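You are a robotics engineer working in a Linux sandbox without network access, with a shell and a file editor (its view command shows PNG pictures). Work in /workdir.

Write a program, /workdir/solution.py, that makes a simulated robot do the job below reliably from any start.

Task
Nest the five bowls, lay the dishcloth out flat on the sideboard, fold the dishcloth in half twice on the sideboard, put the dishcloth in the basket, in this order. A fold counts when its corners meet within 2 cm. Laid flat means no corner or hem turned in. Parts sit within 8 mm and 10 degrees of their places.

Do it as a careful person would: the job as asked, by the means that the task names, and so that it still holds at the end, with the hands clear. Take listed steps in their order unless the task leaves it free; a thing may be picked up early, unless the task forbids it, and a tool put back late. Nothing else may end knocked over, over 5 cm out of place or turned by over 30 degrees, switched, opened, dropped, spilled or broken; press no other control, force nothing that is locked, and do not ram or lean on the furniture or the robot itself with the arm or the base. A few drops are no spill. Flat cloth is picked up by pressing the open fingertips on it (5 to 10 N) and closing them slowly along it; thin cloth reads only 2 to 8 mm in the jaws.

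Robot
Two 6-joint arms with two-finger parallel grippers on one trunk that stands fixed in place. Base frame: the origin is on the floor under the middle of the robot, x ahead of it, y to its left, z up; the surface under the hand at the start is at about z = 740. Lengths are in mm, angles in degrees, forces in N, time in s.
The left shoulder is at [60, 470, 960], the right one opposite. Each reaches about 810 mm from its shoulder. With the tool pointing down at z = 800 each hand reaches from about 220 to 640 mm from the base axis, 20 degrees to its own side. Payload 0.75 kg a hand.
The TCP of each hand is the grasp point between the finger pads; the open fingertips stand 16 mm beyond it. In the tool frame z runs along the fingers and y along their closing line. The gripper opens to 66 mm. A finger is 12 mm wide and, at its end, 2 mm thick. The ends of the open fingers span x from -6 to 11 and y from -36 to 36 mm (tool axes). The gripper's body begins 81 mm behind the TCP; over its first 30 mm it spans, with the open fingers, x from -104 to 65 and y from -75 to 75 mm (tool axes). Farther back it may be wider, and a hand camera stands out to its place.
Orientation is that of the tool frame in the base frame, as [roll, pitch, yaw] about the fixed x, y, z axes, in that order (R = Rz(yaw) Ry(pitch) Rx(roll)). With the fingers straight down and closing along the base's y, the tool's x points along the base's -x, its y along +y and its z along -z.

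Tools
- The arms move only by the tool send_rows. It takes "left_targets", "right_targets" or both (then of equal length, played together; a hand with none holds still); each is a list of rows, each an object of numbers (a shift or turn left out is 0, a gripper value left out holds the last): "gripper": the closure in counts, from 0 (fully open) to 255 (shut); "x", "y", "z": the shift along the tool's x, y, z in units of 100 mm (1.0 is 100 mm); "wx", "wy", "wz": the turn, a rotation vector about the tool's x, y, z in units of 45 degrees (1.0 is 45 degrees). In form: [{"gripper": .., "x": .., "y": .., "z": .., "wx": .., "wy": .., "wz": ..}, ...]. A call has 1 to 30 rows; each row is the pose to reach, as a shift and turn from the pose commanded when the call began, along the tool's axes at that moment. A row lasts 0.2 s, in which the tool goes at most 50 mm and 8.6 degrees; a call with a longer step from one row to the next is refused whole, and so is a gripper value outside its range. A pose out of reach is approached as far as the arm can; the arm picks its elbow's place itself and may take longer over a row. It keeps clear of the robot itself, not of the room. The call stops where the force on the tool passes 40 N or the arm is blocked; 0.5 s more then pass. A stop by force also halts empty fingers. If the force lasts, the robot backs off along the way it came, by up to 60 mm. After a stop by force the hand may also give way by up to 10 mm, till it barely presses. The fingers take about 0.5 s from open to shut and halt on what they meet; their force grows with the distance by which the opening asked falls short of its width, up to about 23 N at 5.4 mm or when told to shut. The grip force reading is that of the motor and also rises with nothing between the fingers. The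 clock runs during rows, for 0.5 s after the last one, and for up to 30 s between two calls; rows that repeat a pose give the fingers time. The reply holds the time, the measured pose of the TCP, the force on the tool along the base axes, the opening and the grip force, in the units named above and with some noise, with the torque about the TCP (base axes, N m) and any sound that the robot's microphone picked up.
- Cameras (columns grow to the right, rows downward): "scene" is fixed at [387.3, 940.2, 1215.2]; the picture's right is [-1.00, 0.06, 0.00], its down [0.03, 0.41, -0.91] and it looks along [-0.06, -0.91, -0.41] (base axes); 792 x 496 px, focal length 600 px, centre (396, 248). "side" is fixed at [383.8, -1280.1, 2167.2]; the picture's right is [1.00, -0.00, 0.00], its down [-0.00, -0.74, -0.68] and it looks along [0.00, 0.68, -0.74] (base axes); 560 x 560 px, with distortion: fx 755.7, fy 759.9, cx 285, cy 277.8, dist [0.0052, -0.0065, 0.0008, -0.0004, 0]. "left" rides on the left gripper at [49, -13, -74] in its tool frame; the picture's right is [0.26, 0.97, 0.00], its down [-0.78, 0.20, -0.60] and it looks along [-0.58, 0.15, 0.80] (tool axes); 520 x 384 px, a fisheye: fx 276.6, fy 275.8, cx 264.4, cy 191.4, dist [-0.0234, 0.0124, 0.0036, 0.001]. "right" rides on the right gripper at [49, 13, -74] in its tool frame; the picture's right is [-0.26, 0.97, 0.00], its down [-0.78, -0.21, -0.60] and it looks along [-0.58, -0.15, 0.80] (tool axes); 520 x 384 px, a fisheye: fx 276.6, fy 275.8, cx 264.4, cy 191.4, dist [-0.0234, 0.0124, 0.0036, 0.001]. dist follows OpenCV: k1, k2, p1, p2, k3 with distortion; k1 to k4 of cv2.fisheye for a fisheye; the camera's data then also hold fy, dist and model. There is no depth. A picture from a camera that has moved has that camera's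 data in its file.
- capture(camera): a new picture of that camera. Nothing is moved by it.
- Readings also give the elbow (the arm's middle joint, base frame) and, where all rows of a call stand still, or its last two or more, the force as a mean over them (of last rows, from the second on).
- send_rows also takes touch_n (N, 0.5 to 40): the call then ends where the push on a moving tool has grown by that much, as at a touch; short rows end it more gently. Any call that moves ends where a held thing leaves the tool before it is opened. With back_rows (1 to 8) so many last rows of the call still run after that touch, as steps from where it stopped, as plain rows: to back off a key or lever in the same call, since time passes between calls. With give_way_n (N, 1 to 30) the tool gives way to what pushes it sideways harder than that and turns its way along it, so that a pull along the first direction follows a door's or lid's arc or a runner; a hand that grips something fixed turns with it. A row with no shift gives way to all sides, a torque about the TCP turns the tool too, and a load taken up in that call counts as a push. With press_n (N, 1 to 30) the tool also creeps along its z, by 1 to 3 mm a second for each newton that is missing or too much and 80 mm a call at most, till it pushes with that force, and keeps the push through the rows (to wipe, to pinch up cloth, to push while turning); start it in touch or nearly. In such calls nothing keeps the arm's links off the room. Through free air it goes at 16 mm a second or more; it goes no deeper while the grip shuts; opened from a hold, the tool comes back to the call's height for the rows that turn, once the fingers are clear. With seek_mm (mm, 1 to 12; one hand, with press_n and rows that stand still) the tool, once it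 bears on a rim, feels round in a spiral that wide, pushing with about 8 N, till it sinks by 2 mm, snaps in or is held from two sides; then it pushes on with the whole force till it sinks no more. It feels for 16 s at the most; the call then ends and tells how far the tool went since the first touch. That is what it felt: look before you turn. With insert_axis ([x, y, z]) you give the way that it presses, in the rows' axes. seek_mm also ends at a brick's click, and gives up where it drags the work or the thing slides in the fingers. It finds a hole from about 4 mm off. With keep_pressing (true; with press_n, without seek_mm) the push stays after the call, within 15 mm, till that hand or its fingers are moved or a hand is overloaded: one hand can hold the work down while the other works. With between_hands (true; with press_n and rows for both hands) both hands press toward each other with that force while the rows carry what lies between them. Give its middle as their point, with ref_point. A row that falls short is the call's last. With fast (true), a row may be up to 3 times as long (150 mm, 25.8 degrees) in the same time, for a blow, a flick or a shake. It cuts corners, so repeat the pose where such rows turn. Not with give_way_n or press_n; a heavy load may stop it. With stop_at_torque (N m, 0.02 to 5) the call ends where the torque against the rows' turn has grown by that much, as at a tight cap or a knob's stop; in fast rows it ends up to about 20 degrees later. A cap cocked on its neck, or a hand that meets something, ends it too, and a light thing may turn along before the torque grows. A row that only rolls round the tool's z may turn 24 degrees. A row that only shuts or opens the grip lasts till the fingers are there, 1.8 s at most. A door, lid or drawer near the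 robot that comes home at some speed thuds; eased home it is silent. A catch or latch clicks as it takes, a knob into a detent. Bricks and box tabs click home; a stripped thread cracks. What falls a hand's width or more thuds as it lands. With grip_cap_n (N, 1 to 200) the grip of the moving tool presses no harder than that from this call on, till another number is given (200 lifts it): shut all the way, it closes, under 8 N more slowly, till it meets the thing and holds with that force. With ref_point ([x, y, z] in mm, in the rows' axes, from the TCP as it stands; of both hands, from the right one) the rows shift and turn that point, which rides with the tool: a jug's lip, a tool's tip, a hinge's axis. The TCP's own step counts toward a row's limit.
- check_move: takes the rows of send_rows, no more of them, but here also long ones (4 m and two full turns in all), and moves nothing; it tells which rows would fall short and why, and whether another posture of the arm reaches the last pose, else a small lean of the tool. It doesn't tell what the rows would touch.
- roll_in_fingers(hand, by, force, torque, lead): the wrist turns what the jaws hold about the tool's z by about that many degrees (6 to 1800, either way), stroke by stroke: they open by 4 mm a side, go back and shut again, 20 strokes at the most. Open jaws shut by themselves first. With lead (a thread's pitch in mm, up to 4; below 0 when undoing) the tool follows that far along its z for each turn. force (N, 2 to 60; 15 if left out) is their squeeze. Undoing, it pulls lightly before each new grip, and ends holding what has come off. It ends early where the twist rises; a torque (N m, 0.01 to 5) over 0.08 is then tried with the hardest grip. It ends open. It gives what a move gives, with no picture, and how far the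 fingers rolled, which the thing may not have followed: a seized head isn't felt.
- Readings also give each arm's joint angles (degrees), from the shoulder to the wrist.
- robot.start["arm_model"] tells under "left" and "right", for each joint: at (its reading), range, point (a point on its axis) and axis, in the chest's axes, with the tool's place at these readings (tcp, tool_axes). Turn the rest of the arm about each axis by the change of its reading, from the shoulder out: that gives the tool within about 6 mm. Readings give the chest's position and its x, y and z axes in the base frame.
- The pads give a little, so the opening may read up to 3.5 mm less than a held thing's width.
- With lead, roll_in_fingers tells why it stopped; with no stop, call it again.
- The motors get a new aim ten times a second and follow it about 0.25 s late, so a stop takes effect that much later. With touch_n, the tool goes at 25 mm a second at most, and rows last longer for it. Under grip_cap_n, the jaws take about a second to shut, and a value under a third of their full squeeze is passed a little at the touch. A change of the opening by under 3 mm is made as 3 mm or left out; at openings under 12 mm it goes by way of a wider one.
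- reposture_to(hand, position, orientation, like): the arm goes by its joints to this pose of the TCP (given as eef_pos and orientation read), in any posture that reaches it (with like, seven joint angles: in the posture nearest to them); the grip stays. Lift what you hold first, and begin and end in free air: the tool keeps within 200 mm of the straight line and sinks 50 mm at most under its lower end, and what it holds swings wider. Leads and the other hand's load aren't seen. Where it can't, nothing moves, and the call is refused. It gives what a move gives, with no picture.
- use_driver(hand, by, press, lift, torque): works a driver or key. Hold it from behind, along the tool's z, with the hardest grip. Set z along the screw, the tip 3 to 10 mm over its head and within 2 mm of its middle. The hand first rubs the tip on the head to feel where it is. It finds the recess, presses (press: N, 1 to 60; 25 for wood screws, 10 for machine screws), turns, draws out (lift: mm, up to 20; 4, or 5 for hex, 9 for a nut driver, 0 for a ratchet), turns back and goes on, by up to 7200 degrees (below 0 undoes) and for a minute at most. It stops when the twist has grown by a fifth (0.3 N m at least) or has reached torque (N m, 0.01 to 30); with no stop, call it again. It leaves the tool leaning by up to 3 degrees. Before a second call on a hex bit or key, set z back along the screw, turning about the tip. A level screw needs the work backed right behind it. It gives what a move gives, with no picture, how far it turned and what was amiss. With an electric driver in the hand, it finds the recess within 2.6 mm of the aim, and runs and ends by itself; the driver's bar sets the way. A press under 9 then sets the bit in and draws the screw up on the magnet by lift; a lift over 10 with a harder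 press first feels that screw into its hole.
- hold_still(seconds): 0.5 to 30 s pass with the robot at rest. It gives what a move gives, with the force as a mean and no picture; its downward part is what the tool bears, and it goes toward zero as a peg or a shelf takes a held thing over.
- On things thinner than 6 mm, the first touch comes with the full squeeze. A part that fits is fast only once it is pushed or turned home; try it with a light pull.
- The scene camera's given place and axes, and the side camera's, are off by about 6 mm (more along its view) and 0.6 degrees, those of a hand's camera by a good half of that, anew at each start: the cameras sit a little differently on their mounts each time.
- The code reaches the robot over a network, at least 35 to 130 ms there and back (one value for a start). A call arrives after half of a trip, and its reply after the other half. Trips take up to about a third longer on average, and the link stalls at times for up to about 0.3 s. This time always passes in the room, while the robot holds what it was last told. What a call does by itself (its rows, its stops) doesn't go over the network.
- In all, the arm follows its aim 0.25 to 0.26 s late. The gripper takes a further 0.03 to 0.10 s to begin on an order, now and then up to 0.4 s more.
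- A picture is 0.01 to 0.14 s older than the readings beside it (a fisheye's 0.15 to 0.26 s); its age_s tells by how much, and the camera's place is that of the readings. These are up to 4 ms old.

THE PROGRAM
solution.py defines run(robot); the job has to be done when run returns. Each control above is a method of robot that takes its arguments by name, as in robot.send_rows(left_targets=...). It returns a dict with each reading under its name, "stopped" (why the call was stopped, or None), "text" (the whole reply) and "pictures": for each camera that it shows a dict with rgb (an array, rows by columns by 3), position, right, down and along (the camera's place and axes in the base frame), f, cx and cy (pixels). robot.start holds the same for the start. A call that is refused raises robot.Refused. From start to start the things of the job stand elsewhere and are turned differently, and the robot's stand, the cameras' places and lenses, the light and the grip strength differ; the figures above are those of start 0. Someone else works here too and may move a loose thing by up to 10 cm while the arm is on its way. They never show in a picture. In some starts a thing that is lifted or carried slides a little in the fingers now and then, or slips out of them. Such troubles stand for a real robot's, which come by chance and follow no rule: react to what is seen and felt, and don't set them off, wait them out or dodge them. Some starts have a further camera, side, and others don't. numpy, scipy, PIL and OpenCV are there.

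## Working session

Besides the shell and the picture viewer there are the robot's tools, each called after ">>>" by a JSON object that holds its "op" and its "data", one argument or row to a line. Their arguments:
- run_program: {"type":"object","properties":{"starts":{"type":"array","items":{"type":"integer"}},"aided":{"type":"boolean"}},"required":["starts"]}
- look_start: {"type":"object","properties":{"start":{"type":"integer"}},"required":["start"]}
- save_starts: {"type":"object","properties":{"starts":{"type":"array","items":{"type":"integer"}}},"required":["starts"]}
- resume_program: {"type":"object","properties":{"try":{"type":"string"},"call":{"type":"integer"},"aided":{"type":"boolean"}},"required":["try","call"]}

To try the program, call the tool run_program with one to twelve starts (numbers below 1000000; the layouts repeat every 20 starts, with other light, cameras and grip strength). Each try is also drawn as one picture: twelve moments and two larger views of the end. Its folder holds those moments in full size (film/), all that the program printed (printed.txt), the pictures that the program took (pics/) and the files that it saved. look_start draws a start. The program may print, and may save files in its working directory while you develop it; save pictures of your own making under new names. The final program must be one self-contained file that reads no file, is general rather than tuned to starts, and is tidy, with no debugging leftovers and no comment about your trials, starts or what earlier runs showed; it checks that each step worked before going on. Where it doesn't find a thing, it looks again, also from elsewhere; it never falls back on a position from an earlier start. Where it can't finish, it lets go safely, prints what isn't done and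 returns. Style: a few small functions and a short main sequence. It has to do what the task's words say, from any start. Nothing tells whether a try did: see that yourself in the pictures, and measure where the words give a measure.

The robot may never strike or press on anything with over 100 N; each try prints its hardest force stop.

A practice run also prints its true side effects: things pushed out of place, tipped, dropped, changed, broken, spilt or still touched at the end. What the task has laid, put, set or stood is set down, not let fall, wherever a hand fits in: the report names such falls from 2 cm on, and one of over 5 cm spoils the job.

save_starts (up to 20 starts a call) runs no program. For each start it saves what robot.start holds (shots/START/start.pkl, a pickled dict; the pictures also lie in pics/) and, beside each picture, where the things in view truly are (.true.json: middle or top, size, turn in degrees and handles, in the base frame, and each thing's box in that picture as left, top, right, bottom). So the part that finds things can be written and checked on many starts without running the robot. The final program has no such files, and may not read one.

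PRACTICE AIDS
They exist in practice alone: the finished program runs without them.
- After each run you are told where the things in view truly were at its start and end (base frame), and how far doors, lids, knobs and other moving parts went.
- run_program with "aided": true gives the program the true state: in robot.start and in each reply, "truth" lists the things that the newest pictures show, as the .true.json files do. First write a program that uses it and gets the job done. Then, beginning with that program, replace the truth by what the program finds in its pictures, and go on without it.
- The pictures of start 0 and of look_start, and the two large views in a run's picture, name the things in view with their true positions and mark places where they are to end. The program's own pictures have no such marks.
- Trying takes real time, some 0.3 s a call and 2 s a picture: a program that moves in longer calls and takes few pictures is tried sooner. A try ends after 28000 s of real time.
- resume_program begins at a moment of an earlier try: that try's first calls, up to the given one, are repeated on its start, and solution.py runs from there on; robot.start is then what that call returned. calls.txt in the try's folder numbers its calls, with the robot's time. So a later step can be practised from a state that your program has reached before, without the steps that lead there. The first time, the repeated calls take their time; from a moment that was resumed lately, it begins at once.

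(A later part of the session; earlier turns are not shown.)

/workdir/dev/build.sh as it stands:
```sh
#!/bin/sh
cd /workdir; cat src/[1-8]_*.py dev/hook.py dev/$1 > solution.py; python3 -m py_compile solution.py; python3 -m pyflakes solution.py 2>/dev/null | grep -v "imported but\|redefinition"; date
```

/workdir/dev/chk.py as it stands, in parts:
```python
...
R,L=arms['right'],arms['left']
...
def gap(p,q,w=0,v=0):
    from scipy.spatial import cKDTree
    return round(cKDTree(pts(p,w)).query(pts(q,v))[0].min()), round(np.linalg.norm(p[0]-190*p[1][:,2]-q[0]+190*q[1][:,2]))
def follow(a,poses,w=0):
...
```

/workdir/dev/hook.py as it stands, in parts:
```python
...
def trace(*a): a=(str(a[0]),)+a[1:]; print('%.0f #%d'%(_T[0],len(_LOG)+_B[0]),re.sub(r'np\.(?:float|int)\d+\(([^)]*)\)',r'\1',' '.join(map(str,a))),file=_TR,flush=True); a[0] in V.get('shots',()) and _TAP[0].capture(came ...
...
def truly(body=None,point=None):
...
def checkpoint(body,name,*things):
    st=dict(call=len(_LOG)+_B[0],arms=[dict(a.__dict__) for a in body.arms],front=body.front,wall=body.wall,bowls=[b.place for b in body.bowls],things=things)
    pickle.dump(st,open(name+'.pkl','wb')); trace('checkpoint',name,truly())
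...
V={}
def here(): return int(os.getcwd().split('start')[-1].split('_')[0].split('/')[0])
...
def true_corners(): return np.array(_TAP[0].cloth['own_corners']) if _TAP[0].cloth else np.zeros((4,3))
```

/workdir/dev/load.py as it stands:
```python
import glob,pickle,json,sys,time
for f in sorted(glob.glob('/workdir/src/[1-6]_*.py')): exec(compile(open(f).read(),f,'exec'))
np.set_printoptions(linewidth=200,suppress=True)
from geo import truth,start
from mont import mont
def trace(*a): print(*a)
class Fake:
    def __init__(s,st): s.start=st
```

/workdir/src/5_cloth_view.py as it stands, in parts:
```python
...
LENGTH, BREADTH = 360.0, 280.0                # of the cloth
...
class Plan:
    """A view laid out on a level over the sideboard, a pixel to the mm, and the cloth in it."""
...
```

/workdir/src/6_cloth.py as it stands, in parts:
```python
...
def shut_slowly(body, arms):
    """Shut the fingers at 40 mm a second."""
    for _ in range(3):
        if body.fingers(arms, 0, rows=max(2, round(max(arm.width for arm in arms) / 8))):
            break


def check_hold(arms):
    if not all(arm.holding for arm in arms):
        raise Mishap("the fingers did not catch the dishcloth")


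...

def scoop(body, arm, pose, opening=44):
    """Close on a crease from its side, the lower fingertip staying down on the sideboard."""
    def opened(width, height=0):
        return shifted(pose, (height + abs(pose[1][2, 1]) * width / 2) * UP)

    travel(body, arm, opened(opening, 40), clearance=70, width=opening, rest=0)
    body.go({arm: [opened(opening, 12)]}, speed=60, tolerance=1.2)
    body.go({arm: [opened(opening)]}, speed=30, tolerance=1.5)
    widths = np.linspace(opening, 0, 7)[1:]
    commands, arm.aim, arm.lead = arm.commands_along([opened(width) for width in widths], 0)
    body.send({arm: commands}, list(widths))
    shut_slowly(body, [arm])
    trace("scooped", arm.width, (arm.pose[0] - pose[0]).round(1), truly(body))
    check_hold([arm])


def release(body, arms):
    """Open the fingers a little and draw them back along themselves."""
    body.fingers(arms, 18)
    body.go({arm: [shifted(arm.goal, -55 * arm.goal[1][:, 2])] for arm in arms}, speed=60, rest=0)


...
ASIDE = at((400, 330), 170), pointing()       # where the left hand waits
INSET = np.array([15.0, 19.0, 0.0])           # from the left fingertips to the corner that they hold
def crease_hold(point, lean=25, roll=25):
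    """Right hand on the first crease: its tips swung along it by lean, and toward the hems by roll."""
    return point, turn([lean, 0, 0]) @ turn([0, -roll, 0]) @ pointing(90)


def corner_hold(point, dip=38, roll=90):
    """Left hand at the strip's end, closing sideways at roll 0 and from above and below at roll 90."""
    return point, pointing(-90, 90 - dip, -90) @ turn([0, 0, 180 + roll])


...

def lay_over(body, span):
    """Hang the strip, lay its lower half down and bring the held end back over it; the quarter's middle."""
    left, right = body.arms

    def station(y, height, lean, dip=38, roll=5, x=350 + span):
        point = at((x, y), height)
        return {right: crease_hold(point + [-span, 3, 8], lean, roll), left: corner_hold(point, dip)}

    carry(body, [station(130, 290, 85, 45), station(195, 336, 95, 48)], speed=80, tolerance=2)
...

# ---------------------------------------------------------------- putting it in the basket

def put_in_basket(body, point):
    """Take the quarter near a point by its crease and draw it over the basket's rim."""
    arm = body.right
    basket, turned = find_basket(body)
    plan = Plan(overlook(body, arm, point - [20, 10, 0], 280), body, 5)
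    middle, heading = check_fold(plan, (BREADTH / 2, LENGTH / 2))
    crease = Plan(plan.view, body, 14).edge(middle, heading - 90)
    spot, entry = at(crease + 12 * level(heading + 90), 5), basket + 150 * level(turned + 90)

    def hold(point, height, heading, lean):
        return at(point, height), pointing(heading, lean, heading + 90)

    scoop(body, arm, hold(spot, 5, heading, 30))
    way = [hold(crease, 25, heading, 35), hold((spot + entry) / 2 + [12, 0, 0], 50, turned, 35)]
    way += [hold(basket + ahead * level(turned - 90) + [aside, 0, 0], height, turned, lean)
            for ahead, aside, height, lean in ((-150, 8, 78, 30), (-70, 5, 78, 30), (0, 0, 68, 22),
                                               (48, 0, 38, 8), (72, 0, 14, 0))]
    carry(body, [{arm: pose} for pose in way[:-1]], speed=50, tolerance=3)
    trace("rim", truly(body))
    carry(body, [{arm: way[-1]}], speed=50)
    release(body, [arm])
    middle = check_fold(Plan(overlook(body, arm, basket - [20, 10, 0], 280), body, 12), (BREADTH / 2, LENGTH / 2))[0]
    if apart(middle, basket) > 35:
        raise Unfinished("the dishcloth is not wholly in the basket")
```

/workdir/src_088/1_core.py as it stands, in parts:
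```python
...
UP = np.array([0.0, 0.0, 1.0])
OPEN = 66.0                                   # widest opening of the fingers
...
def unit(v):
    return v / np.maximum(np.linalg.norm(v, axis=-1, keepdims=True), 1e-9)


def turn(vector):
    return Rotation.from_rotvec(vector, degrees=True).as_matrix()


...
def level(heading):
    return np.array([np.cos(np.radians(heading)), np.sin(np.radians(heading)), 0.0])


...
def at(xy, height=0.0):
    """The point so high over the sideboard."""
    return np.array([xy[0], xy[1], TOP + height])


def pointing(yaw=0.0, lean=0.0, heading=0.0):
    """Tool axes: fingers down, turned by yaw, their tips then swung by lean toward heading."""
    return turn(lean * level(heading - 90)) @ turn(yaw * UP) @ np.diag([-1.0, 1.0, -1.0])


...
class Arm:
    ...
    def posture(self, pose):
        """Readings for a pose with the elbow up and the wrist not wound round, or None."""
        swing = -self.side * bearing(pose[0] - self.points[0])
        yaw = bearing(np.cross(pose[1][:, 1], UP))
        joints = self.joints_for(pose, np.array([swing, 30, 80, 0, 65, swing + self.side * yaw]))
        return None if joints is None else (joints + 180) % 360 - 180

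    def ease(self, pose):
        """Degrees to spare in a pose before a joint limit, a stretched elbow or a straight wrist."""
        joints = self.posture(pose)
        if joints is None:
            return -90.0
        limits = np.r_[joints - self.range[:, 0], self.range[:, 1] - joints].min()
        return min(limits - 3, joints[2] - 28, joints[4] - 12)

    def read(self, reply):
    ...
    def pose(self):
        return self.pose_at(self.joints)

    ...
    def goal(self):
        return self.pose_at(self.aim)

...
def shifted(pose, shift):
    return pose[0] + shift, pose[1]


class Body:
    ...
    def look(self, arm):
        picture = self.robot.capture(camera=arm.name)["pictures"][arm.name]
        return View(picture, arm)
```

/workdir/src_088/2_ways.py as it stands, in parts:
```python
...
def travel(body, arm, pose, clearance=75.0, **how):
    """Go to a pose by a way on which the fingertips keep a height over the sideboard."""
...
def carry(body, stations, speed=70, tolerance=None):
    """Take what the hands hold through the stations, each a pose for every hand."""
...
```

View /workdir/v/a.jpg

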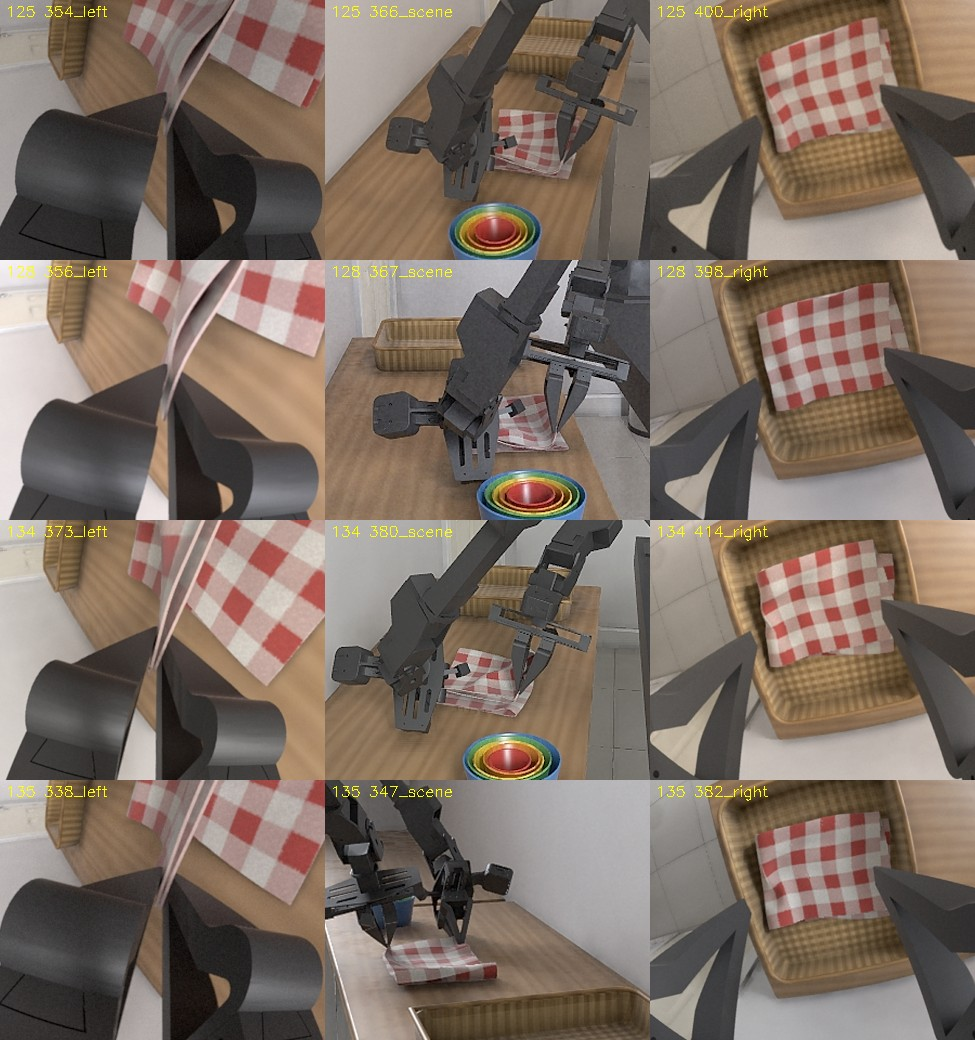

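```bash
cd /workdir
python3 - <<'E'
p='src/6_cloth.py'; s=open(p).read()
a=s.index("def lay_over("); b=s.index("# ---------------------------------------------------------------- putting it")
s=s[:a]+'''def base_corner(body):
    """Corner and heading of the half that lies on the sideboard, as the left hand sees them under it."""
    plan = Plan(body.look(body.left), body)
    corner = plan.corner(45)
    near = plan.points[np.linalg.norm(plan.points - corner[:2], axis=1) < 65]
    return corner, (cv2.minAreaRect(near.astype(np.float32))[2] + 45) % 90 - 45


def lay_over(body, span):
    """Hang the strip, lay its lower half down and bring the held end back over it; the quarter's middle."""
    left, right = body.arms

    def station(y, height, lean, dip=38, roll=5, x=350 + span, heading=0):
        spin, point = turn(heading * UP), at((x, y), height)
        return {right: (point + spin @ [-span, 3, 8], spin @ crease_hold(point, lean, roll)[1]),
                left: (point, spin @ corner_hold(point, dip)[1])}

    carry(body, [station(130, 290, 85, 45), station(195, 336, 95, 48)][V['full']:], speed=80, tolerance=2)
    trace("hang", right.pose[0].round(), left.pose[0].round(), truly(body))
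    checkpoint(body, "hang", span)
    carry(body, [station(*each) for each in ((125, 316, 95, 48), (55, 296, 95, 48), (15, 270, 92, 46),
                                             (-25, 235, 90, 44), (-60, 195, 85, 42), (-80, 143, 80))])
    trace("turn", left.pose[0].round(), truly(body))
    carry(body, [station(152 * np.sin(np.radians(angle)) - 74, 135 * np.cos(np.radians(angle)) + 12, lean, roll=roll)
                 for angle, lean, roll in ((15, 68, 0), (35, 52, -3), (55, 38, 0), (67, 32, 6))], speed=60, tolerance=1.5)
    base, heading = base_corner(body)
    trace("hover", base.round(), round(heading), (true_corners()[[1, 2]] - base)[:, :2].round().tolist(), truly(body))
    x, y, _ = base - turn(heading * UP) @ INSET
    carry(body, [station(y - 2, 35, 26, 38, 12, x, heading)], speed=50, tolerance=1.5)
    carry(body, [station(y, 14, 25, 38, 15, x, heading)], speed=40, tolerance=1.5)
    trace("low", left.pose[0].round(), truly(body))
    release(body, [right])
    trace("rfree", truly(body))
    pin = at(base - (48, 55, 0), 7), pointing(0, 30, 90)
    travel(body, right, shifted(pin, [0, -15, 45]), clearance=60, width=OPEN, rest=2)
    body.look(right)
    body.go({right: [shifted(pin, 14 * UP)]}, speed=60, width=3, rest=2, tolerance=2)
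    body.go({right: [pin]}, speed=30, press=3, rest=2)
    trace("pinned", (right.pose[0] - pin[0]).round(), truly(body))
    body.go({left: [shifted(left.goal, 3 * UP)]}, width=10, rest=3)
    body.go({left: [shifted(left.goal, [0, back, up]) for back, up in ((22, 2), (40, 20), (50, 70))]}, speed=40)
    trace("out", truly(body))
    body.go({right: [shifted(pin, 60 * UP)]}, speed=50)
    travel(body, left, ASIDE, rest=0)
    return at(base - [BREADTH / 4, LENGTH / 4, 0])


'''+s[b:]
s=s.replace("point - [20, 10, 0], 280), body, 5)","point + [10, 25, 0], 280), body, 5)")
s=s.replace("at(crease + 12 * level(heading + 90), 5), basket","at(crease + V['deep'] * level(heading + 90), V['low']), basket")
s=s.replace("scoop(body, arm, hold(spot, 5, heading, 30))","scoop(body, arm, hold(spot, V['low'], heading, V['lean']), V['open'], V['back'] * level(heading - 90))")
s=s.replace("(72, 0, 14, 0)","(77, 0, 14, 0)")
s=s.replace("def scoop(body, arm, pose, opening=44):","def scoop(body, arm, pose, opening=44, back=0):")
s=s.replace('''    travel(body, arm, opened(opening, 40), clearance=70, width=opening, rest=0)
    body.go({arm: [opened(opening, 12)]}, speed=60, tolerance=1.2)
''','''    travel(body, arm, shifted(opened(opening, 40), back), clearance=70, width=opening, rest=0)
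    body.go({arm: [shifted(opened(opening, 12), back)]}, speed=60, tolerance=1.2)
    if np.any(back):
        body.go({arm: [shifted(opened(opening), back)]}, speed=30, tolerance=1.5)
''')
open(p,'w').write(s)
E
cat > dev/n18.py <<'E'
def vary(robot):
    k=here()
    V.update(full=k%2,shots=('hang','low','pinned','scooped','top'))
    V.update([dict(deep=12,low=4,lean=48,open=40,back=22),dict(deep=20,low=4,lean=48,open=40,back=30),dict(deep=20,low=5,lean=35,open=40,back=0)][k//2%3])
    trace('V',V)
def shear(body,tag):
    T=true_corners()[[0,3]]-body.right.pose[0]; v=unit(T.mean(0)); u=unit(np.cross(level(0),v)); u*=np.sign(u[2]); n=np.cross(v,u); d=T[0]-T[1]
    trace('S',tag,T.mean(0).round().astype(int).tolist(),'u %d v %d n %d'%tuple(np.round([d@u,d@v,d@n])))
_take=take_corner
def take_corner(body):
    left,right=body.arms; top=right.goal[0]; shear(body,'nom')
    def go(tag,d=(0,0,0),lean=60,roll=0,yaw=0):
        p=crease_hold(top+d,lean,roll); carry(body,[{right:(p[0],turn(yaw*UP)@p[1])}],speed=70); shear(body,tag)
    if not V['full']:
        go('lean75',lean=75); go('lean45',lean=45); go('nom')
        go('roll+20',roll=20); go('roll-15',roll=-15); go('nom')
        go('yaw+20',yaw=20); go('yaw-20',yaw=-20); go('nom')
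        go('x+35',(35,0,0)); go('x-30',(-30,0,0)); go('nom')
        go('y-30',(0,-30,0)); go('nom')
        return _take(body)
    for h,lean in ((30,62),(70,65),(110,68),(150,70),(190,70)): go('up%d'%h,(-h/9,h/12,h),lean)
    trace('top',truly(body))
    d=np.array([-21,16,190]); go('lean85',d,85); go('lean70',d,70)
    top=right.pose[0]; corner=true_corners()[[0,3]].mean(0); dip=90-np.degrees(np.arctan2(top[2]-corner[2],corner[1]-top[1]))+8
    dip=min(dip,75); axes=corner_hold(corner,dip,0)[1]
    travel(body,left,corner_hold(corner+[0,0,75],60,0),clearance=150,width=OPEN,rest=2); body.look(left)
    corner=true_corners()[[0,3]].mean(0)
    grip=corner+axes@[INSET[0],0,INSET[1]]
    body.go({left:[(grip-35*axes[:,2],axes)]},speed=60,rest=2); body.look(left)
    body.go({left:[(grip,axes)]},speed=40,tolerance=1.5); shut_slowly(body,[left])
    trace("in", left.width, round(dip), ((true_corners()[[0, 3]] - left.pose[0]) @ -axes[:, [0, 2]]).round(1).tolist(), truly(body))
    check_hold([left]); span=np.linalg.norm(grip-top)
    def station(roll):
        k=roll/90; point=top+k*(at((350,130),372)-top)
        way=unit(np.cos(np.radians(roll))*unit(grip-top)+np.sin(np.radians(roll))*level(0))
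        return {right:crease_hold(point,70+15*k,5*k),left:corner_hold(point+span*way,dip+k*(46-dip),roll)}
    carry(body,[station(roll) for roll in (20,40,60,75,90)],speed=60)
    trace("spread", round(span), truly(body))
    return span
E
sh dev/build.sh n18.py; cat dev/chk.py; grep -hE ' (hem|closed|press) ' runs/089_start130/trace.txt runs/089_start129/trace.txt | cut -c1-130
```

```text
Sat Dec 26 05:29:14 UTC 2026
from load import *
import pickle
st=pickle.load(open('/workdir/runs/070_start115/fold1.pkl','rb')); arms={}
for dd in st['arms']:
    a=Arm.__new__(Arm); a.__dict__.update(dd); arms[a.name]=a
R,L=arms['right'],arms['left']
def box(lo,hi,n=5): return np.stack(np.meshgrid(*[np.linspace(l,h,n) for l,h in zip(lo,hi)]),-1).reshape(-1,3)
def hull(w=0):
    P=[box((-37,-75,-105),(37,75,-65),7),box((-106,-24,-140),(0,24,-92)),box((37,-28,-100),(70,28,-60)),box((-35,-35,-230),(35,35,-105))]
    for s in np.linspace(0,61,8):
        h=6+s*0.42; t=2+s*0.33
        for sd in (-1,1): P.append(box((3.5-h,sd*w/2,16-s),(3.5+h,sd*(w/2+t),16-s),3))
    return np.vstack(P)
def pts(p,w=0): return p[0]+(hull(w)-TIP)@p[1].T
def gap(p,q,w=0,v=0):
    from scipy.spatial import cKDTree
    return round(cKDTree(pts(p,w)).query(pts(q,v))[0].min()), round(np.linalg.norm(p[0]-190*p[1][:,2]-q[0]+190*q[1][:,2]))
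def follow(a,poses,w=0):
    j=a.posture(poses[0]); last=poses[0]
    for p in poses:
        worst=0
        for s in np.linspace(0,1,11)[1:]:
            k=a.joints_for(between(last,p,s),j)
            if k is None: print('unreachable',between(last,p,s)[0].round()); return
            worst=max(worst,abs(k-j).max()); j=k
        last=p; P=pts(p,w); B=P[np.linalg.norm(P-p[0],axis=1)>45]; m=(P[:,2]>845)&(P[:,2]<890)
        print(a.name[0],(p[0]-[0,0,TOP]).round(),j.round(),'step',round(worst),'low',round(B[:,2].min()-TOP),'x',round(P[:,0].min()),round(P[:,0].max()),'slab',round(P[m,0].min()) if m.any() else None)
326 #233 hem right 23.6 [-0.4 -0.   0. ] | [[282, 180, 745], [285, -173, 741], [558, -174, 741], [559, 184, 741]] top 745 open 1.0
330 #235 hem left 15.7 [0.5 0.  0. ] | [[282, 180, 745], [285, -173, 741], [558, -174, 741], [559, 184, 741]] top 745 open 1.00
339 #243 press [([-1.0, -0.6, 0.5], 11.2, -0.17), ([1.5, -1.0, 0.5], 9.0, 0.17)]
348 #246 press [([-0.1, 1.9, 0.7], 9.6, -0.11), ([1.9, -1.9, 0.7], 11.5, 0.17)]
355 #247 closed [(4.6, 12.7), (2.2, -2.0)] | [[313, 189, 744], [299, -172, 741], [537, -169, 741], [539, 189, 741]] top 756 open 0
316 #224 hem right 22.9 [-0.5  0.   0. ] | [[285, 184, 743], [285, -174, 741], [559, -176, 741], [563, 181, 741]] top 744 open 1.0
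320 #226 hem left 16.7 [1.8 0.  0. ] | [[285, 184, 743], [285, -174, 741], [559, -176, 741], [563, 181, 741]] top 744 open 1.00
325 #230 press [([-1.4, -2.3, -0.8], 10.2, 0.23), ([1.0, -0.3, -1.0], 10.4, 0.18)]
333 #232 press [([-1.0, -2.1, -0.8], 10.3, 0.23), ([0.9, -0.9, -0.9], 9.2, 0.07)]
335 #233 closed [(2.2, -1.0), (2.4, -0.1)] | [[307, 185, 743], [301, -176, 741], [524, -180, 741], [539, 178, 741]] top 756 open 0
```

```bash
cd /workdir && grep -hE ' closed ' runs/089_start*/trace.txt | cut -d'|' -f1 | cut -d' ' -f4- | tr '\n' ' '; cd dev; cat > t14.py <<'E'
from chk import *
top=np.array([402,45,928.])
def ch(d=(0,0,0),lean=60,roll=0,yaw=0):
    p=crease_hold(top+d,lean,roll); return p[0],turn(yaw*UP)@p[1]
follow(R,[ch(),ch(lean=75),ch(lean=45),ch(roll=20),ch(roll=-15),ch(yaw=20),ch(yaw=-20),ch((35,0,0)),ch((-30,0,0)),ch((-21,16,190),70),ch((-21,16,190),85)])
t=top+[-21,16,190]; c=t+[-10,118,-50]
follow(L,[corner_hold(c+[0,0,75],60,0),corner_hold(c,75,0),corner_hold(c+[50,-20,10],60,45),corner_hold(at((460,130),372),46,90)])
print(gap(ch((-21,16,190),70),corner_hold(c+[0,-24,0],75,0),0,66))
for x in (420,480):
  b=at((x,112)); pin=at(b-(48,55,0),7),pointing(0,30,90); l=corner_hold(at(b-INSET,14))
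  print(gap(pin,l),gap(shifted(pin,[0,-15,45]),l,66,0),R.ease(pin))
  for lean in (35,48): follow(R,[(at((x-70,-60),6),pointing(0,lean,90))],0)
E
python3 t14.py
```

```text
[(2.5, 11.8), (2.5, 8.0)]  [(3.4, -0.1), (3.4, -0.7)]  [(2.5, 9.7), (2.9, 11.4)]  [(2.3, 10.9), (2.5, 12.3)]  [(2.2, 9.4), (2.2, 10.5)]  [(2.2, -1.0), (2.4, -0.1)]  [(4.6, 12.7), (2.2, -2.0)]  [(2.9, -2.4), (2.2, 3.4)]  [(2.2, 14.4), (2.2, 9.5)]  [(2.3, 7.9), (2.3, 8.4)]  [(2.3, 11.4), (2.6, 12.1)]  [(2.5, 9.8), (2.3, 11.4)]  r [402.  45. 188.] [  43.   33.   86.   77.   40. -103.] step 0 low 168 x 327 477 slab None
r [402.  45. 188.] [  41.   36.   92.  106.   48. -131.] step 3 low 143 x 327 477 slab 374
r [402.  45. 188.] [ 46.  34.  74.  45.  44. -72.] step 7 low 195 x 327 477 slab None
r [402.  45. 188.] [  51.   27.   98.  113.   14. -135.] step 15 low 161 x 285 445 slab None
r [402.  45. 188.] [ 40.  41.  70.  69.  60. -95.] step 12 low 163 x 351 506 slab None
r [402.  45. 188.] [  40.   43.   67.   67.   63. -102.] step 1 low 168 x 349 514 slab None
r [402.  45. 188.] [  50.   27.   96.   95.   16. -108.] step 5 low 168 x 290 455 slab None
r [437.  45. 188.] [ 41.  37.  77.  73.  43. -99.] step 4 low 168 x 362 512 slab None
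r [372.  45. 188.] [  46.   29.   92.   81.   37. -107.] step 2 low 168 x 297 447 slab None
r [381.  61. 378.] [ 45.  21.  74.  68.  46. -81.] step 3 low 342 x 306 456 slab None
r [381.  61. 378.] [  44.   21.   84.   99.   46. -111.] step 3 low 318 x 306 456 slab None
l [371. 179. 403.] [ 29.   2.  75.  28.  87. 124.] step 0 low 429 x 296 446 slab None
l [371. 179. 328.] [ 36.   6.  80.  15.  85. 128.] step 1 low 364 x 296 446 slab None
l [421. 159. 338.] [28. 11. 75. 29. 79. 74.] step 6 low 361 x 344 515 slab None
l [460. 130. 372.] [24. 18. 64. 42. 78. 25.] step 5 low 378 x 394 570 slab None
(59, 329)
(31, 286) (47, 310) 14.682536301484106
r [350. -60.   6.] [ 44.  38. 105.  68.  26. -19.] step 0 low 29 x 284 460 slab 284
r [350. -60.   6.] [ 40.  40. 110. 100.  35. -53.] step 0 low 4 x 284 460 slab 316
(31, 286) (47, 310) 6.674575469120555
r [410. -60.   6.] [ 38.  43.  93.  57.  33. -10.] step 0 low 29 x 344 520 slab 344
r [410. -60.   6.] [ 35.  45.  98.  86.  37. -41.] step 0 low 4 x 344 520 slab 376
```

```bash
cd /workdir/dev && cat > t14.py <<'E'
from chk import *
for x in (420,490):
 for o in ((0,30,90),(0,20,90),(0,25,60),(45,25,45),(-30,25,60),(0,15,60)):
  b=at((x,112)); pin=at(b-(48,55,0),7),pointing(*o); l=corner_hold(at(b-INSET,14))
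  print(x,o,gap(pin,l),gap(shifted(pin,[0,-15,45]),l,66,0),round(R.ease(pin)),R.posture(pin).round())
E
python3 t14.py
```

```text
420 (0, 30, 90) (31, 286) (47, 310) 15 [53. 52. 71. 32. 36. 27.]
420 (0, 20, 90) (16, 259) (38, 286) 11 [55. 56. 59. 16. 49. 43.]
420 (0, 25, 60) (17, 270) (40, 295) 16 [58. 51. 72.  2. 32. 54.]
420 (45, 25, 45) (22, 263) (46, 288) 15 [ 61.  52.  70. -11.  35.  21.]
420 (-30, 25, 60) (17, 270) (35, 295) 16 [58. 51. 72.  2. 32. 84.]
420 (0, 15, 60) (4, 243) (29, 271) 10 [58. 57. 57.  2. 51. 55.]
490 (0, 30, 90) (31, 286) (47, 310) 5 [47. 62. 51. 28. 48. 28.]
490 (0, 20, 90) (16, 259) (38, 286) -2 [49. 69. 33. 16. 63. 41.]
490 (0, 25, 60) (17, 270) (40, 295) 8 [52. 59. 55.  6. 41. 46.]
490 (45, 25, 45) (22, 263) (46, 288) 7 [55. 60. 54. -5. 42. 10.]
490 (-30, 25, 60) (17, 270) (35, 295) 8 [52. 59. 55.  6. 41. 76.]
490 (0, 15, 60) (4, 243) (29, 271) -3 [53. 70. 30.  3. 65. 49.]
```

```bash
cd /workdir && sed -i 's/pointing(0, 30, 90)$/pointing(0, 35, 80)/' src/6_cloth.py && sed -i 's/lean=48/lean=45/g' dev/n18.py && sh dev/build.sh n18.py && grep -n "pin = " solution.py
```

```text
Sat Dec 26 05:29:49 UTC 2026
113:            shift, spin = shift + spin @ (point - step @ point), spin @ step
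1263:    pin = at(base - (48, 55, 0), 7), pointing(0, 35, 80)
```

>>> {"op": "run_program", "data": {
  "starts": [136,137,138,139,140,141,142,143,144,145,146,147],
  "aided": true
}}

```text
start 136: the program ran to its end; ended at 500 s after 358 calls; force stops 0; side effects: none; picture: runs/090_start136/film.png
truly, at the start (base frame, mm): blue prep bowl middle [324.0, 319.0, 765.0], turned -90.0 degrees; green prep bowl middle [577.0, 352.0, 763.0], turned -91.0 degrees; yellow prep bowl middle [469.0, 342.0, 761.0], turned -87.0 degrees; orange prep bowl middle [527.0, 145.0, 759.0], turned -78.0 degrees; red prep bowl middle [474.0, 245.0, 757.0], turned -107.0 degrees; dishcloth middle [417.0, -27.0, 753.0], its own corners [[337.0, 77.0, 741.0], [332.0, -116.0, 741.0], [520.0, -131.0, 751.0], [513.0, 61.0, 741.0]], 40% lying open; sideboard top [448.0, -30.0, 740.0], turned 90.0 degrees; cloth basket top [440.0, -355.0, 744.0], turned -90.0 degrees; basket middle [440.0, -355.0, 762.0], turned -90.0 degrees
truly, at the end (base frame, mm): blue prep bowl middle [325.0, 321.0, 765.0], turned -90.0 degrees; green prep bowl middle [323.0, 319.0, 767.0], turned -172.0 degrees; yellow prep bowl middle [323.0, 322.0, 769.0], turned -84.0 degrees; orange prep bowl middle [323.0, 322.0, 771.0], turned -134.0 degrees; red prep bowl middle [322.0, 318.0, 773.0], turned -109.0 degrees; dishcloth middle [432.0, -364.0, 749.0], its own corners [[492.0, -271.0, 745.0], [501.0, -288.0, 747.0], [498.0, -275.0, 745.0], [507.0, -297.0, 748.0]], 28% lying open; sideboard top [448.0, -30.0, 740.0], turned 90.0 degrees; cloth basket top [440.0, -355.0, 744.0], turned -90.0 degrees; basket middle [440.0, -355.0, 762.0], turned -90.0 degrees

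start 137: the program ran to its end; ended at 534 s after 366 calls; force stops 0; side effects: none; picture: runs/090_start137/film.png
truly, at the start (base frame, mm): blue prep bowl middle [339.0, 253.0, 765.0], turned -93.0 degrees; green prep bowl middle [581.0, 360.0, 763.0], turned -88.0 degrees; yellow prep bowl middle [468.0, 363.0, 761.0], turned -84.0 degrees; orange prep bowl middle [554.0, 143.0, 759.0], turned -82.0 degrees; red prep bowl middle [483.0, 228.0, 757.0], turned -91.0 degrees; dishcloth middle [417.0, -28.0, 753.0], its own corners [[337.0, 77.0, 741.0], [332.0, -116.0, 741.0], [520.0, -131.0, 751.0], [513.0, 60.0, 741.0]], 40% lying open; sideboard top [448.0, -30.0, 740.0], turned 90.0 degrees; cloth basket top [440.0, -355.0, 744.0], turned -90.0 degrees; basket middle [440.0, -355.0, 762.0], turned -90.0 degrees
truly, at the end (base frame, mm): blue prep bowl middle [338.0, 321.0, 765.0], turned -91.0 degrees; green prep bowl middle [337.0, 321.0, 767.0], turned -60.0 degrees; yellow prep bowl middle [338.0, 324.0, 769.0], turned -81.0 degrees; orange prep bowl middle [340.0, 324.0, 771.0], turned -141.0 degrees; red prep bowl middle [338.0, 321.0, 773.0], turned -105.0 degrees; dishcloth middle [443.0, -354.0, 749.0], its own corners [[515.0, -266.0, 745.0], [517.0, -273.0, 745.0], [491.0, -256.0, 745.0], [519.0, -295.0, 752.0]], 29% lying open; sideboard top [448.0, -30.0, 740.0], turned 90.0 degrees; cloth basket top [440.0, -356.0, 744.0], turned -90.0 degrees; basket middle [440.0, -356.0, 762.0], turned -90.0 degrees

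start 138: the program ran to its end; ended at 55 s after 37 calls; force stops 0; side effects: none; picture: runs/090_start138/film.png
truly, at the start (base frame, mm): blue prep bowl middle [361.0, 168.0, 765.0], turned -100.0 degrees; green prep bowl middle [542.0, 362.0, 763.0], turned -95.0 degrees; yellow prep bowl middle [396.0, 384.0, 761.0], turned -90.0 degrees; orange prep bowl middle [585.0, 124.0, 759.0], turned -90.0 degrees; red prep bowl middle [557.0, 233.0, 757.0], turned -62.0 degrees; dishcloth middle [417.0, -27.0, 753.0], its own corners [[337.0, 77.0, 741.0], [332.0, -116.0, 741.0], [520.0, -131.0, 751.0], [513.0, 61.0, 741.0]], 40% lying open; sideboard top [448.0, -30.0, 740.0], turned 90.0 degrees; cloth basket top [440.0, -355.0, 744.0], turned -90.0 degrees; basket middle [440.0, -355.0, 762.0], turned -90.0 degrees
truly, at the end (base frame, mm): blue prep bowl middle [361.0, 168.0, 765.0], turned -100.0 degrees; green prep bowl middle [542.0, 362.0, 763.0], turned -95.0 degrees; yellow prep bowl middle [396.0, 384.0, 761.0], turned -90.0 degrees; orange prep bowl middle [585.0, 124.0, 759.0], turned -90.0 degrees; red prep bowl middle [557.0, 233.0, 757.0], turned -62.0 degrees; dishcloth middle [417.0, -27.0, 753.0], its own corners [[337.0, 77.0, 741.0], [332.0, -116.0, 741.0], [520.0, -131.0, 751.0], [513.0, 61.0, 741.0]], 40% lying open; sideboard top [448.0, -30.0, 740.0], turned 90.0 degrees; cloth basket top [440.0, -355.0, 744.0], turned -90.0 degrees; basket middle [440.0, -355.0, 762.0], turned -90.0 degrees
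Not done: the orange bowl was not found.

start 139: the program ran to its end; ended at 491 s after 358 calls; force stops 0; side effects: none; picture: runs/090_start139/film.png
truly, at the start (base frame, mm): blue prep bowl middle [338.0, 182.0, 765.0], turned -87.0 degrees; green prep bowl middle [546.0, 363.0, 763.0], turned -88.0 degrees; yellow prep bowl middle [428.0, 353.0, 761.0], turned -83.0 degrees; orange prep bowl middle [547.0, 136.0, 759.0], turned -61.0 degrees; red prep bowl middle [499.0, 254.0, 757.0], turned -76.0 degrees; dishcloth middle [417.0, -28.0, 753.0], its own corners [[337.0, 77.0, 741.0], [332.0, -116.0, 741.0], [520.0, -131.0, 751.0], [513.0, 60.0, 741.0]], 40% lying open; sideboard top [448.0, -30.0, 740.0], turned 90.0 degrees; cloth basket top [440.0, -355.0, 744.0], turned -90.0 degrees; basket middle [440.0, -355.0, 762.0], turned -90.0 degrees
truly, at the end (base frame, mm): blue prep bowl middle [339.0, 318.0, 765.0], turned -86.0 degrees; green prep bowl middle [337.0, 320.0, 767.0], turned -70.0 degrees; yellow prep bowl middle [340.0, 321.0, 769.0], turned -81.0 degrees; orange prep bowl middle [339.0, 318.0, 771.0], turned -114.0 degrees; red prep bowl middle [339.0, 321.0, 773.0], turned -98.0 degrees; dishcloth middle [400.0, 38.0, 746.0], its own corners [[450.0, 124.0, 742.0], [499.0, 85.0, 741.0], [461.0, 113.0, 741.0], [460.0, 118.0, 754.0]], 29% lying open; sideboard top [448.0, -30.0, 740.0], turned 90.0 degrees; cloth basket top [440.0, -355.0, 744.0], turned -90.0 degrees; basket middle [440.0, -355.0, 762.0], turned -90.0 degrees
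Not done: a fold did not come out even.

start 140: the program ran to its end; ended at 383 s after 273 calls; force stops 0; side effects: none; picture: runs/090_start140/film.png
truly, at the start (base frame, mm): blue prep bowl middle [337.0, 271.0, 765.0], turned -92.0 degrees; green prep bowl middle [542.0, 370.0, 763.0], turned -90.0 degrees; yellow prep bowl middle [436.0, 351.0, 761.0], turned -90.0 degrees; orange prep bowl middle [562.0, 136.0, 759.0], turned -85.0 degrees; red prep bowl middle [501.0, 243.0, 757.0], turned -108.0 degrees; dishcloth middle [417.0, -28.0, 753.0], its own corners [[337.0, 77.0, 741.0], [332.0, -116.0, 741.0], [520.0, -131.0, 751.0], [513.0, 60.0, 741.0]], 40% lying open; sideboard top [448.0, -30.0, 740.0], turned 90.0 degrees; cloth basket top [440.0, -355.0, 744.0], turned -90.0 degrees; basket middle [440.0, -355.0, 762.0], turned -90.0 degrees
truly, at the end (base frame, mm): blue prep bowl middle [336.0, 316.0, 765.0], turned -92.0 degrees; green prep bowl middle [335.0, 316.0, 767.0], turned -69.0 degrees; yellow prep bowl middle [335.0, 320.0, 769.0], turned -95.0 degrees; orange prep bowl middle [332.0, 318.0, 771.0], turned -168.0 degrees; red prep bowl middle [333.0, 320.0, 773.0], turned -115.0 degrees; dishcloth middle [406.0, -53.0, 743.0], its own corners [[471.0, 128.0, 741.0], [468.0, -231.0, 741.0], [460.0, -231.0, 743.0], [473.0, 126.0, 743.0]], 52% lying open; sideboard top [448.0, -30.0, 740.0], turned 90.0 degrees; cloth basket top [440.0, -355.0, 744.0], turned -90.0 degrees
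Not done: the fingers did not catch the dishcloth.

start 141: the program ran to its end; ended at 393 s after 276 calls; force stops 0; side effects: none; picture: runs/090_start141/film.png
truly, at the start (base frame, mm): blue prep bowl middle [338.0, 221.0, 765.0], turned -95.0 degrees; green prep bowl middle [567.0, 344.0, 763.0], turned -90.0 degrees; yellow prep bowl middle [382.0, 354.0, 761.0], turned -108.0 degrees; orange prep bowl middle [534.0, 141.0, 759.0], turned -122.0 degrees; red prep bowl middle [515.0, 241.0, 757.0], turned -86.0 degrees; dishcloth middle [417.0, -28.0, 753.0], its own corners [[337.0, 77.0, 741.0], [332.0, -116.0, 741.0], [520.0, -131.0, 751.0], [513.0, 60.0, 741.0]], 40% lying open; sideboard top [448.0, -30.0, 740.0], turned 90.0 degrees; cloth basket top [440.0, -355.0, 744.0], turned -90.0 degrees
truly, at the end (base frame, mm): blue prep bowl middle [337.0, 319.0, 765.0], turned -96.0 degrees; green prep bowl middle [341.0, 319.0, 767.0], turned -57.0 degrees; yellow prep bowl middle [342.0, 322.0, 769.0], turned -107.0 degrees; orange prep bowl middle [340.0, 320.0, 771.0], turned 174.0 degrees; red prep bowl middle [339.0, 323.0, 773.0], turned -91.0 degrees; dishcloth middle [408.0, -45.0, 743.0], its own corners [[468.0, 138.0, 741.0], [469.0, -222.0, 741.0], [471.0, -221.0, 742.0], [471.0, 135.0, 742.0]], 52% lying open; sideboard top [448.0, -30.0, 740.0], turned 90.0 degrees; cloth basket top [440.0, -355.0, 744.0], turned -90.0 degrees
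Not done: the fingers did not catch the dishcloth.

start 142: the program ran to its end; ended at 520 s after 367 calls; force stops 0; side effects: none; picture: runs/090_start142/film.png
truly, at the start (base frame, mm): blue prep bowl middle [339.0, 320.0, 765.0], turned -74.0 degrees; green prep bowl middle [574.0, 368.0, 763.0], turned -90.0 degrees; yellow prep bowl middle [465.0, 355.0, 761.0], turned -100.0 degrees; orange prep bowl middle [436.0, 149.0, 759.0], turned -88.0 degrees; red prep bowl middle [561.0, 210.0, 757.0], turned -98.0 degrees; dishcloth middle [417.0, -28.0, 753.0], its own corners [[337.0, 77.0, 741.0], [332.0, -116.0, 741.0], [520.0, -131.0, 751.0], [513.0, 60.0, 741.0]], 40% lying open; sideboard top [448.0, -30.0, 740.0], turned 90.0 degrees; cloth basket top [440.0, -355.0, 744.0], turned -90.0 degrees; basket middle [440.0, -355.0, 762.0], turned -90.0 degrees
truly, at the end (base frame, mm): blue prep bowl middle [339.0, 321.0, 765.0], turned -74.0 degrees; green prep bowl middle [337.0, 318.0, 767.0], turned -164.0 degrees; yellow prep bowl middle [340.0, 322.0, 769.0], turned -100.0 degrees; orange prep bowl middle [338.0, 319.0, 771.0], turned -85.0 degrees; red prep bowl middle [338.0, 318.0, 773.0], turned 172.0 degrees; dishcloth middle [430.0, -362.0, 749.0], its own corners [[497.0, -267.0, 745.0], [499.0, -271.0, 745.0], [480.0, -264.0, 745.0], [499.0, -336.0, 750.0]], 27% lying open; sideboard top [448.0, -30.0, 740.0], turned 90.0 degrees; cloth basket top [440.0, -355.0, 744.0], turned -90.0 degrees; basket middle [440.0, -355.0, 762.0], turned -90.0 degrees

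start 143: the program ran to its end; ended at 518 s after 352 calls; force stops 0; side effects: none; picture: runs/090_start143/film.png
truly, at the start (base frame, mm): blue prep bowl middle [333.0, 288.0, 765.0], turned -99.0 degrees; green prep bowl middle [557.0, 373.0, 763.0], turned -90.0 degrees; yellow prep bowl middle [449.0, 369.0, 761.0], turned -96.0 degrees; orange prep bowl middle [462.0, 164.0, 759.0], turned -93.0 degrees; red prep bowl middle [545.0, 149.0, 757.0], turned -103.0 degrees; dishcloth middle [417.0, -28.0, 753.0], its own corners [[337.0, 77.0, 741.0], [332.0, -116.0, 741.0], [520.0, -131.0, 751.0], [513.0, 60.0, 741.0]], 40% lying open; sideboard top [448.0, -30.0, 740.0], turned 90.0 degrees; cloth basket top [440.0, -355.0, 744.0], turned -90.0 degrees; basket middle [440.0, -355.0, 762.0], turned -90.0 degrees
truly, at the end (base frame, mm): blue prep bowl middle [332.0, 317.0, 765.0], turned -98.0 degrees; green prep bowl middle [333.0, 317.0, 767.0], turned -60.0 degrees; yellow prep bowl middle [334.0, 321.0, 769.0], turned -97.0 degrees; orange prep bowl middle [334.0, 320.0, 771.0], turned -112.0 degrees; red prep bowl middle [332.0, 318.0, 773.0], turned -180.0 degrees; dishcloth middle [406.0, 25.0, 746.0], its own corners [[469.0, 120.0, 741.0], [490.0, 87.0, 741.0], [451.0, 109.0, 741.0], [482.0, 92.0, 743.0]], 28% lying open; sideboard top [448.0, -30.0, 740.0], turned 90.0 degrees; cloth basket top [440.0, -355.0, 744.0], turned -90.0 degrees; basket middle [440.0, -355.0, 762.0], turned -90.0 degrees
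Not done: the fingers did not catch the dishcloth.

start 144: the program ran to its end; ended at 579 s after 390 calls; force stops 0; side effects: none; picture: runs/090_start144/film.png
truly, at the start (base frame, mm): blue prep bowl middle [356.0, 196.0, 765.0], turned -73.0 degrees; green prep bowl middle [559.0, 363.0, 763.0], turned -86.0 degrees; yellow prep bowl middle [376.0, 356.0, 761.0], turned -78.0 degrees; orange prep bowl middle [485.0, 147.0, 759.0], turned -86.0 degrees; red prep bowl middle [547.0, 260.0, 757.0], turned -86.0 degrees; dishcloth middle [417.0, -28.0, 753.0], its own corners [[337.0, 77.0, 741.0], [332.0, -116.0, 741.0], [520.0, -131.0, 751.0], [513.0, 60.0, 741.0]], 40% lying open; sideboard top [448.0, -30.0, 740.0], turned 90.0 degrees; cloth basket top [440.0, -355.0, 744.0], turned -90.0 degrees; basket middle [440.0, -355.0, 762.0], turned -90.0 degrees
truly, at the end (base frame, mm): blue prep bowl middle [355.0, 319.0, 765.0], turned -74.0 degrees; green prep bowl middle [355.0, 318.0, 767.0], turned -71.0 degrees; yellow prep bowl middle [357.0, 322.0, 769.0], turned -77.0 degrees; orange prep bowl middle [354.0, 319.0, 771.0], turned -104.0 degrees; red prep bowl middle [357.0, 323.0, 773.0], turned -70.0 degrees; dishcloth middle [430.0, -348.0, 749.0], its own corners [[487.0, -251.0, 769.0], [488.0, -268.0, 747.0], [490.0, -270.0, 745.0], [497.0, -268.0, 750.0]], 29% lying open; sideboard top [448.0, -30.0, 740.0], turned 90.0 degrees; cloth basket top [440.0, -355.0, 744.0], turned -90.0 degrees; basket middle [440.0, -355.0, 762.0], turned -90.0 degrees

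start 145: the program ran to its end; ended at 494 s after 350 calls; force stops 0; side effects: none; picture: runs/090_start145/film.png
truly, at the start (base frame, mm): blue prep bowl middle [349.0, 220.0, 765.0], turned -79.0 degrees; green prep bowl middle [564.0, 353.0, 763.0], turned -88.0 degrees; yellow prep bowl middle [439.0, 371.0, 761.0], turned -97.0 degrees; orange prep bowl middle [465.0, 184.0, 759.0], turned -82.0 degrees; red prep bowl middle [554.0, 176.0, 757.0], turned -100.0 degrees; dishcloth middle [417.0, -28.0, 753.0], its own corners [[337.0, 77.0, 741.0], [332.0, -116.0, 741.0], [520.0, -131.0, 751.0], [513.0, 60.0, 741.0]], 40% lying open; sideboard top [448.0, -30.0, 740.0], turned 90.0 degrees; cloth basket top [440.0, -355.0, 744.0], turned -90.0 degrees; basket middle [440.0, -355.0, 762.0], turned -90.0 degrees
truly, at the end (base frame, mm): blue prep bowl middle [349.0, 318.0, 765.0], turned -79.0 degrees; green prep bowl middle [350.0, 319.0, 767.0], turned -71.0 degrees; yellow prep bowl middle [351.0, 323.0, 769.0], turned -99.0 degrees; orange prep bowl middle [350.0, 323.0, 771.0], turned -82.0 degrees; red prep bowl middle [350.0, 323.0, 773.0], turned -157.0 degrees; dishcloth middle [409.0, 35.0, 746.0], its own corners [[481.0, 133.0, 741.0], [513.0, 66.0, 741.0], [482.0, 93.0, 741.0], [478.0, 107.0, 753.0]], 31% lying open; sideboard top [448.0, -30.0, 740.0], turned 90.0 degrees; cloth basket top [440.0, -355.0, 744.0], turned -90.0 degrees; basket middle [440.0, -355.0, 762.0], turned -90.0 degrees
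Not done: a fold did not come out even.

start 146: the program ran to its end; ended at 537 s after 383 calls; force stops 0; side effects: none; picture: runs/090_start146/film.png
truly, at the start (base frame, mm): blue prep bowl middle [333.0, 319.0, 765.0], turned -86.0 degrees; green prep bowl middle [570.0, 343.0, 763.0], turned -83.0 degrees; yellow prep bowl middle [452.0, 373.0, 761.0], turned -89.0 degrees; orange prep bowl middle [452.0, 210.0, 759.0], turned -85.0 degrees; red prep bowl middle [587.0, 139.0, 757.0], turned -119.0 degrees; dishcloth middle [417.0, -28.0, 753.0], its own corners [[337.0, 77.0, 741.0], [332.0, -116.0, 741.0], [520.0, -131.0, 751.0], [513.0, 60.0, 741.0]], 40% lying open; sideboard top [448.0, -30.0, 740.0], turned 90.0 degrees; cloth basket top [440.0, -355.0, 744.0], turned -90.0 degrees; basket middle [440.0, -355.0, 762.0], turned -90.0 degrees
truly, at the end (base frame, mm): blue prep bowl middle [333.0, 321.0, 765.0], turned -86.0 degrees; green prep bowl middle [336.0, 317.0, 767.0], turned -127.0 degrees; yellow prep bowl middle [334.0, 322.0, 769.0], turned -86.0 degrees; orange prep bowl middle [331.0, 324.0, 771.0], turned -78.0 degrees; red prep bowl middle [333.0, 324.0, 773.0], turned -170.0 degrees; dishcloth middle [440.0, -373.0, 749.0], its own corners [[517.0, -286.0, 748.0], [508.0, -297.0, 747.0], [507.0, -300.0, 745.0], [510.0, -298.0, 751.0]], 27% lying open; sideboard top [448.0, -30.0, 740.0], turned 90.0 degrees; cloth basket top [440.0, -355.0, 744.0], turned -90.0 degrees; basket middle [440.0, -355.0, 762.0], turned -90.0 degrees

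start 147: the program ran to its end; ended at 482 s after 352 calls; force stops 0; side effects: none; picture: runs/090_start147/film.png
truly, at the start (base frame, mm): blue prep bowl middle [338.0, 272.0, 765.0], turned -76.0 degrees; green prep bowl middle [545.0, 360.0, 763.0], turned -85.0 degrees; yellow prep bowl middle [373.0, 383.0, 761.0], turned -89.0 degrees; orange prep bowl middle [482.0, 211.0, 759.0], turned -81.0 degrees; red prep bowl middle [570.0, 263.0, 757.0], turned -101.0 degrees; dishcloth middle [417.0, -27.0, 753.0], its own corners [[337.0, 77.0, 741.0], [332.0, -116.0, 741.0], [520.0, -131.0, 751.0], [513.0, 61.0, 741.0]], 40% lying open; sideboard top [448.0, -30.0, 740.0], turned 90.0 degrees; cloth basket top [440.0, -355.0, 744.0], turned -90.0 degrees
truly, at the end (base frame, mm): blue prep bowl middle [339.0, 316.0, 765.0], turned -77.0 degrees; green prep bowl middle [341.0, 314.0, 767.0], turned -72.0 degrees; yellow prep bowl middle [341.0, 318.0, 769.0], turned -89.0 degrees; orange prep bowl middle [340.0, 314.0, 771.0], turned -85.0 degrees; red prep bowl middle [341.0, 318.0, 773.0], turned -41.0 degrees; dishcloth middle [407.0, 33.0, 746.0], its own corners [[447.0, 157.0, 747.0], [529.0, 36.0, 741.0], [467.0, 99.0, 741.0], [463.0, 113.0, 743.0]], 33% lying open; sideboard top [448.0, -30.0, 740.0], turned 90.0 degrees; cloth basket top [440.0, -355.0, 744.0], turned -90.0 degrees; basket middle [440.0, -355.0, 762.0], turned -90.0 degrees
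Not done: a fold did not come out even.
```

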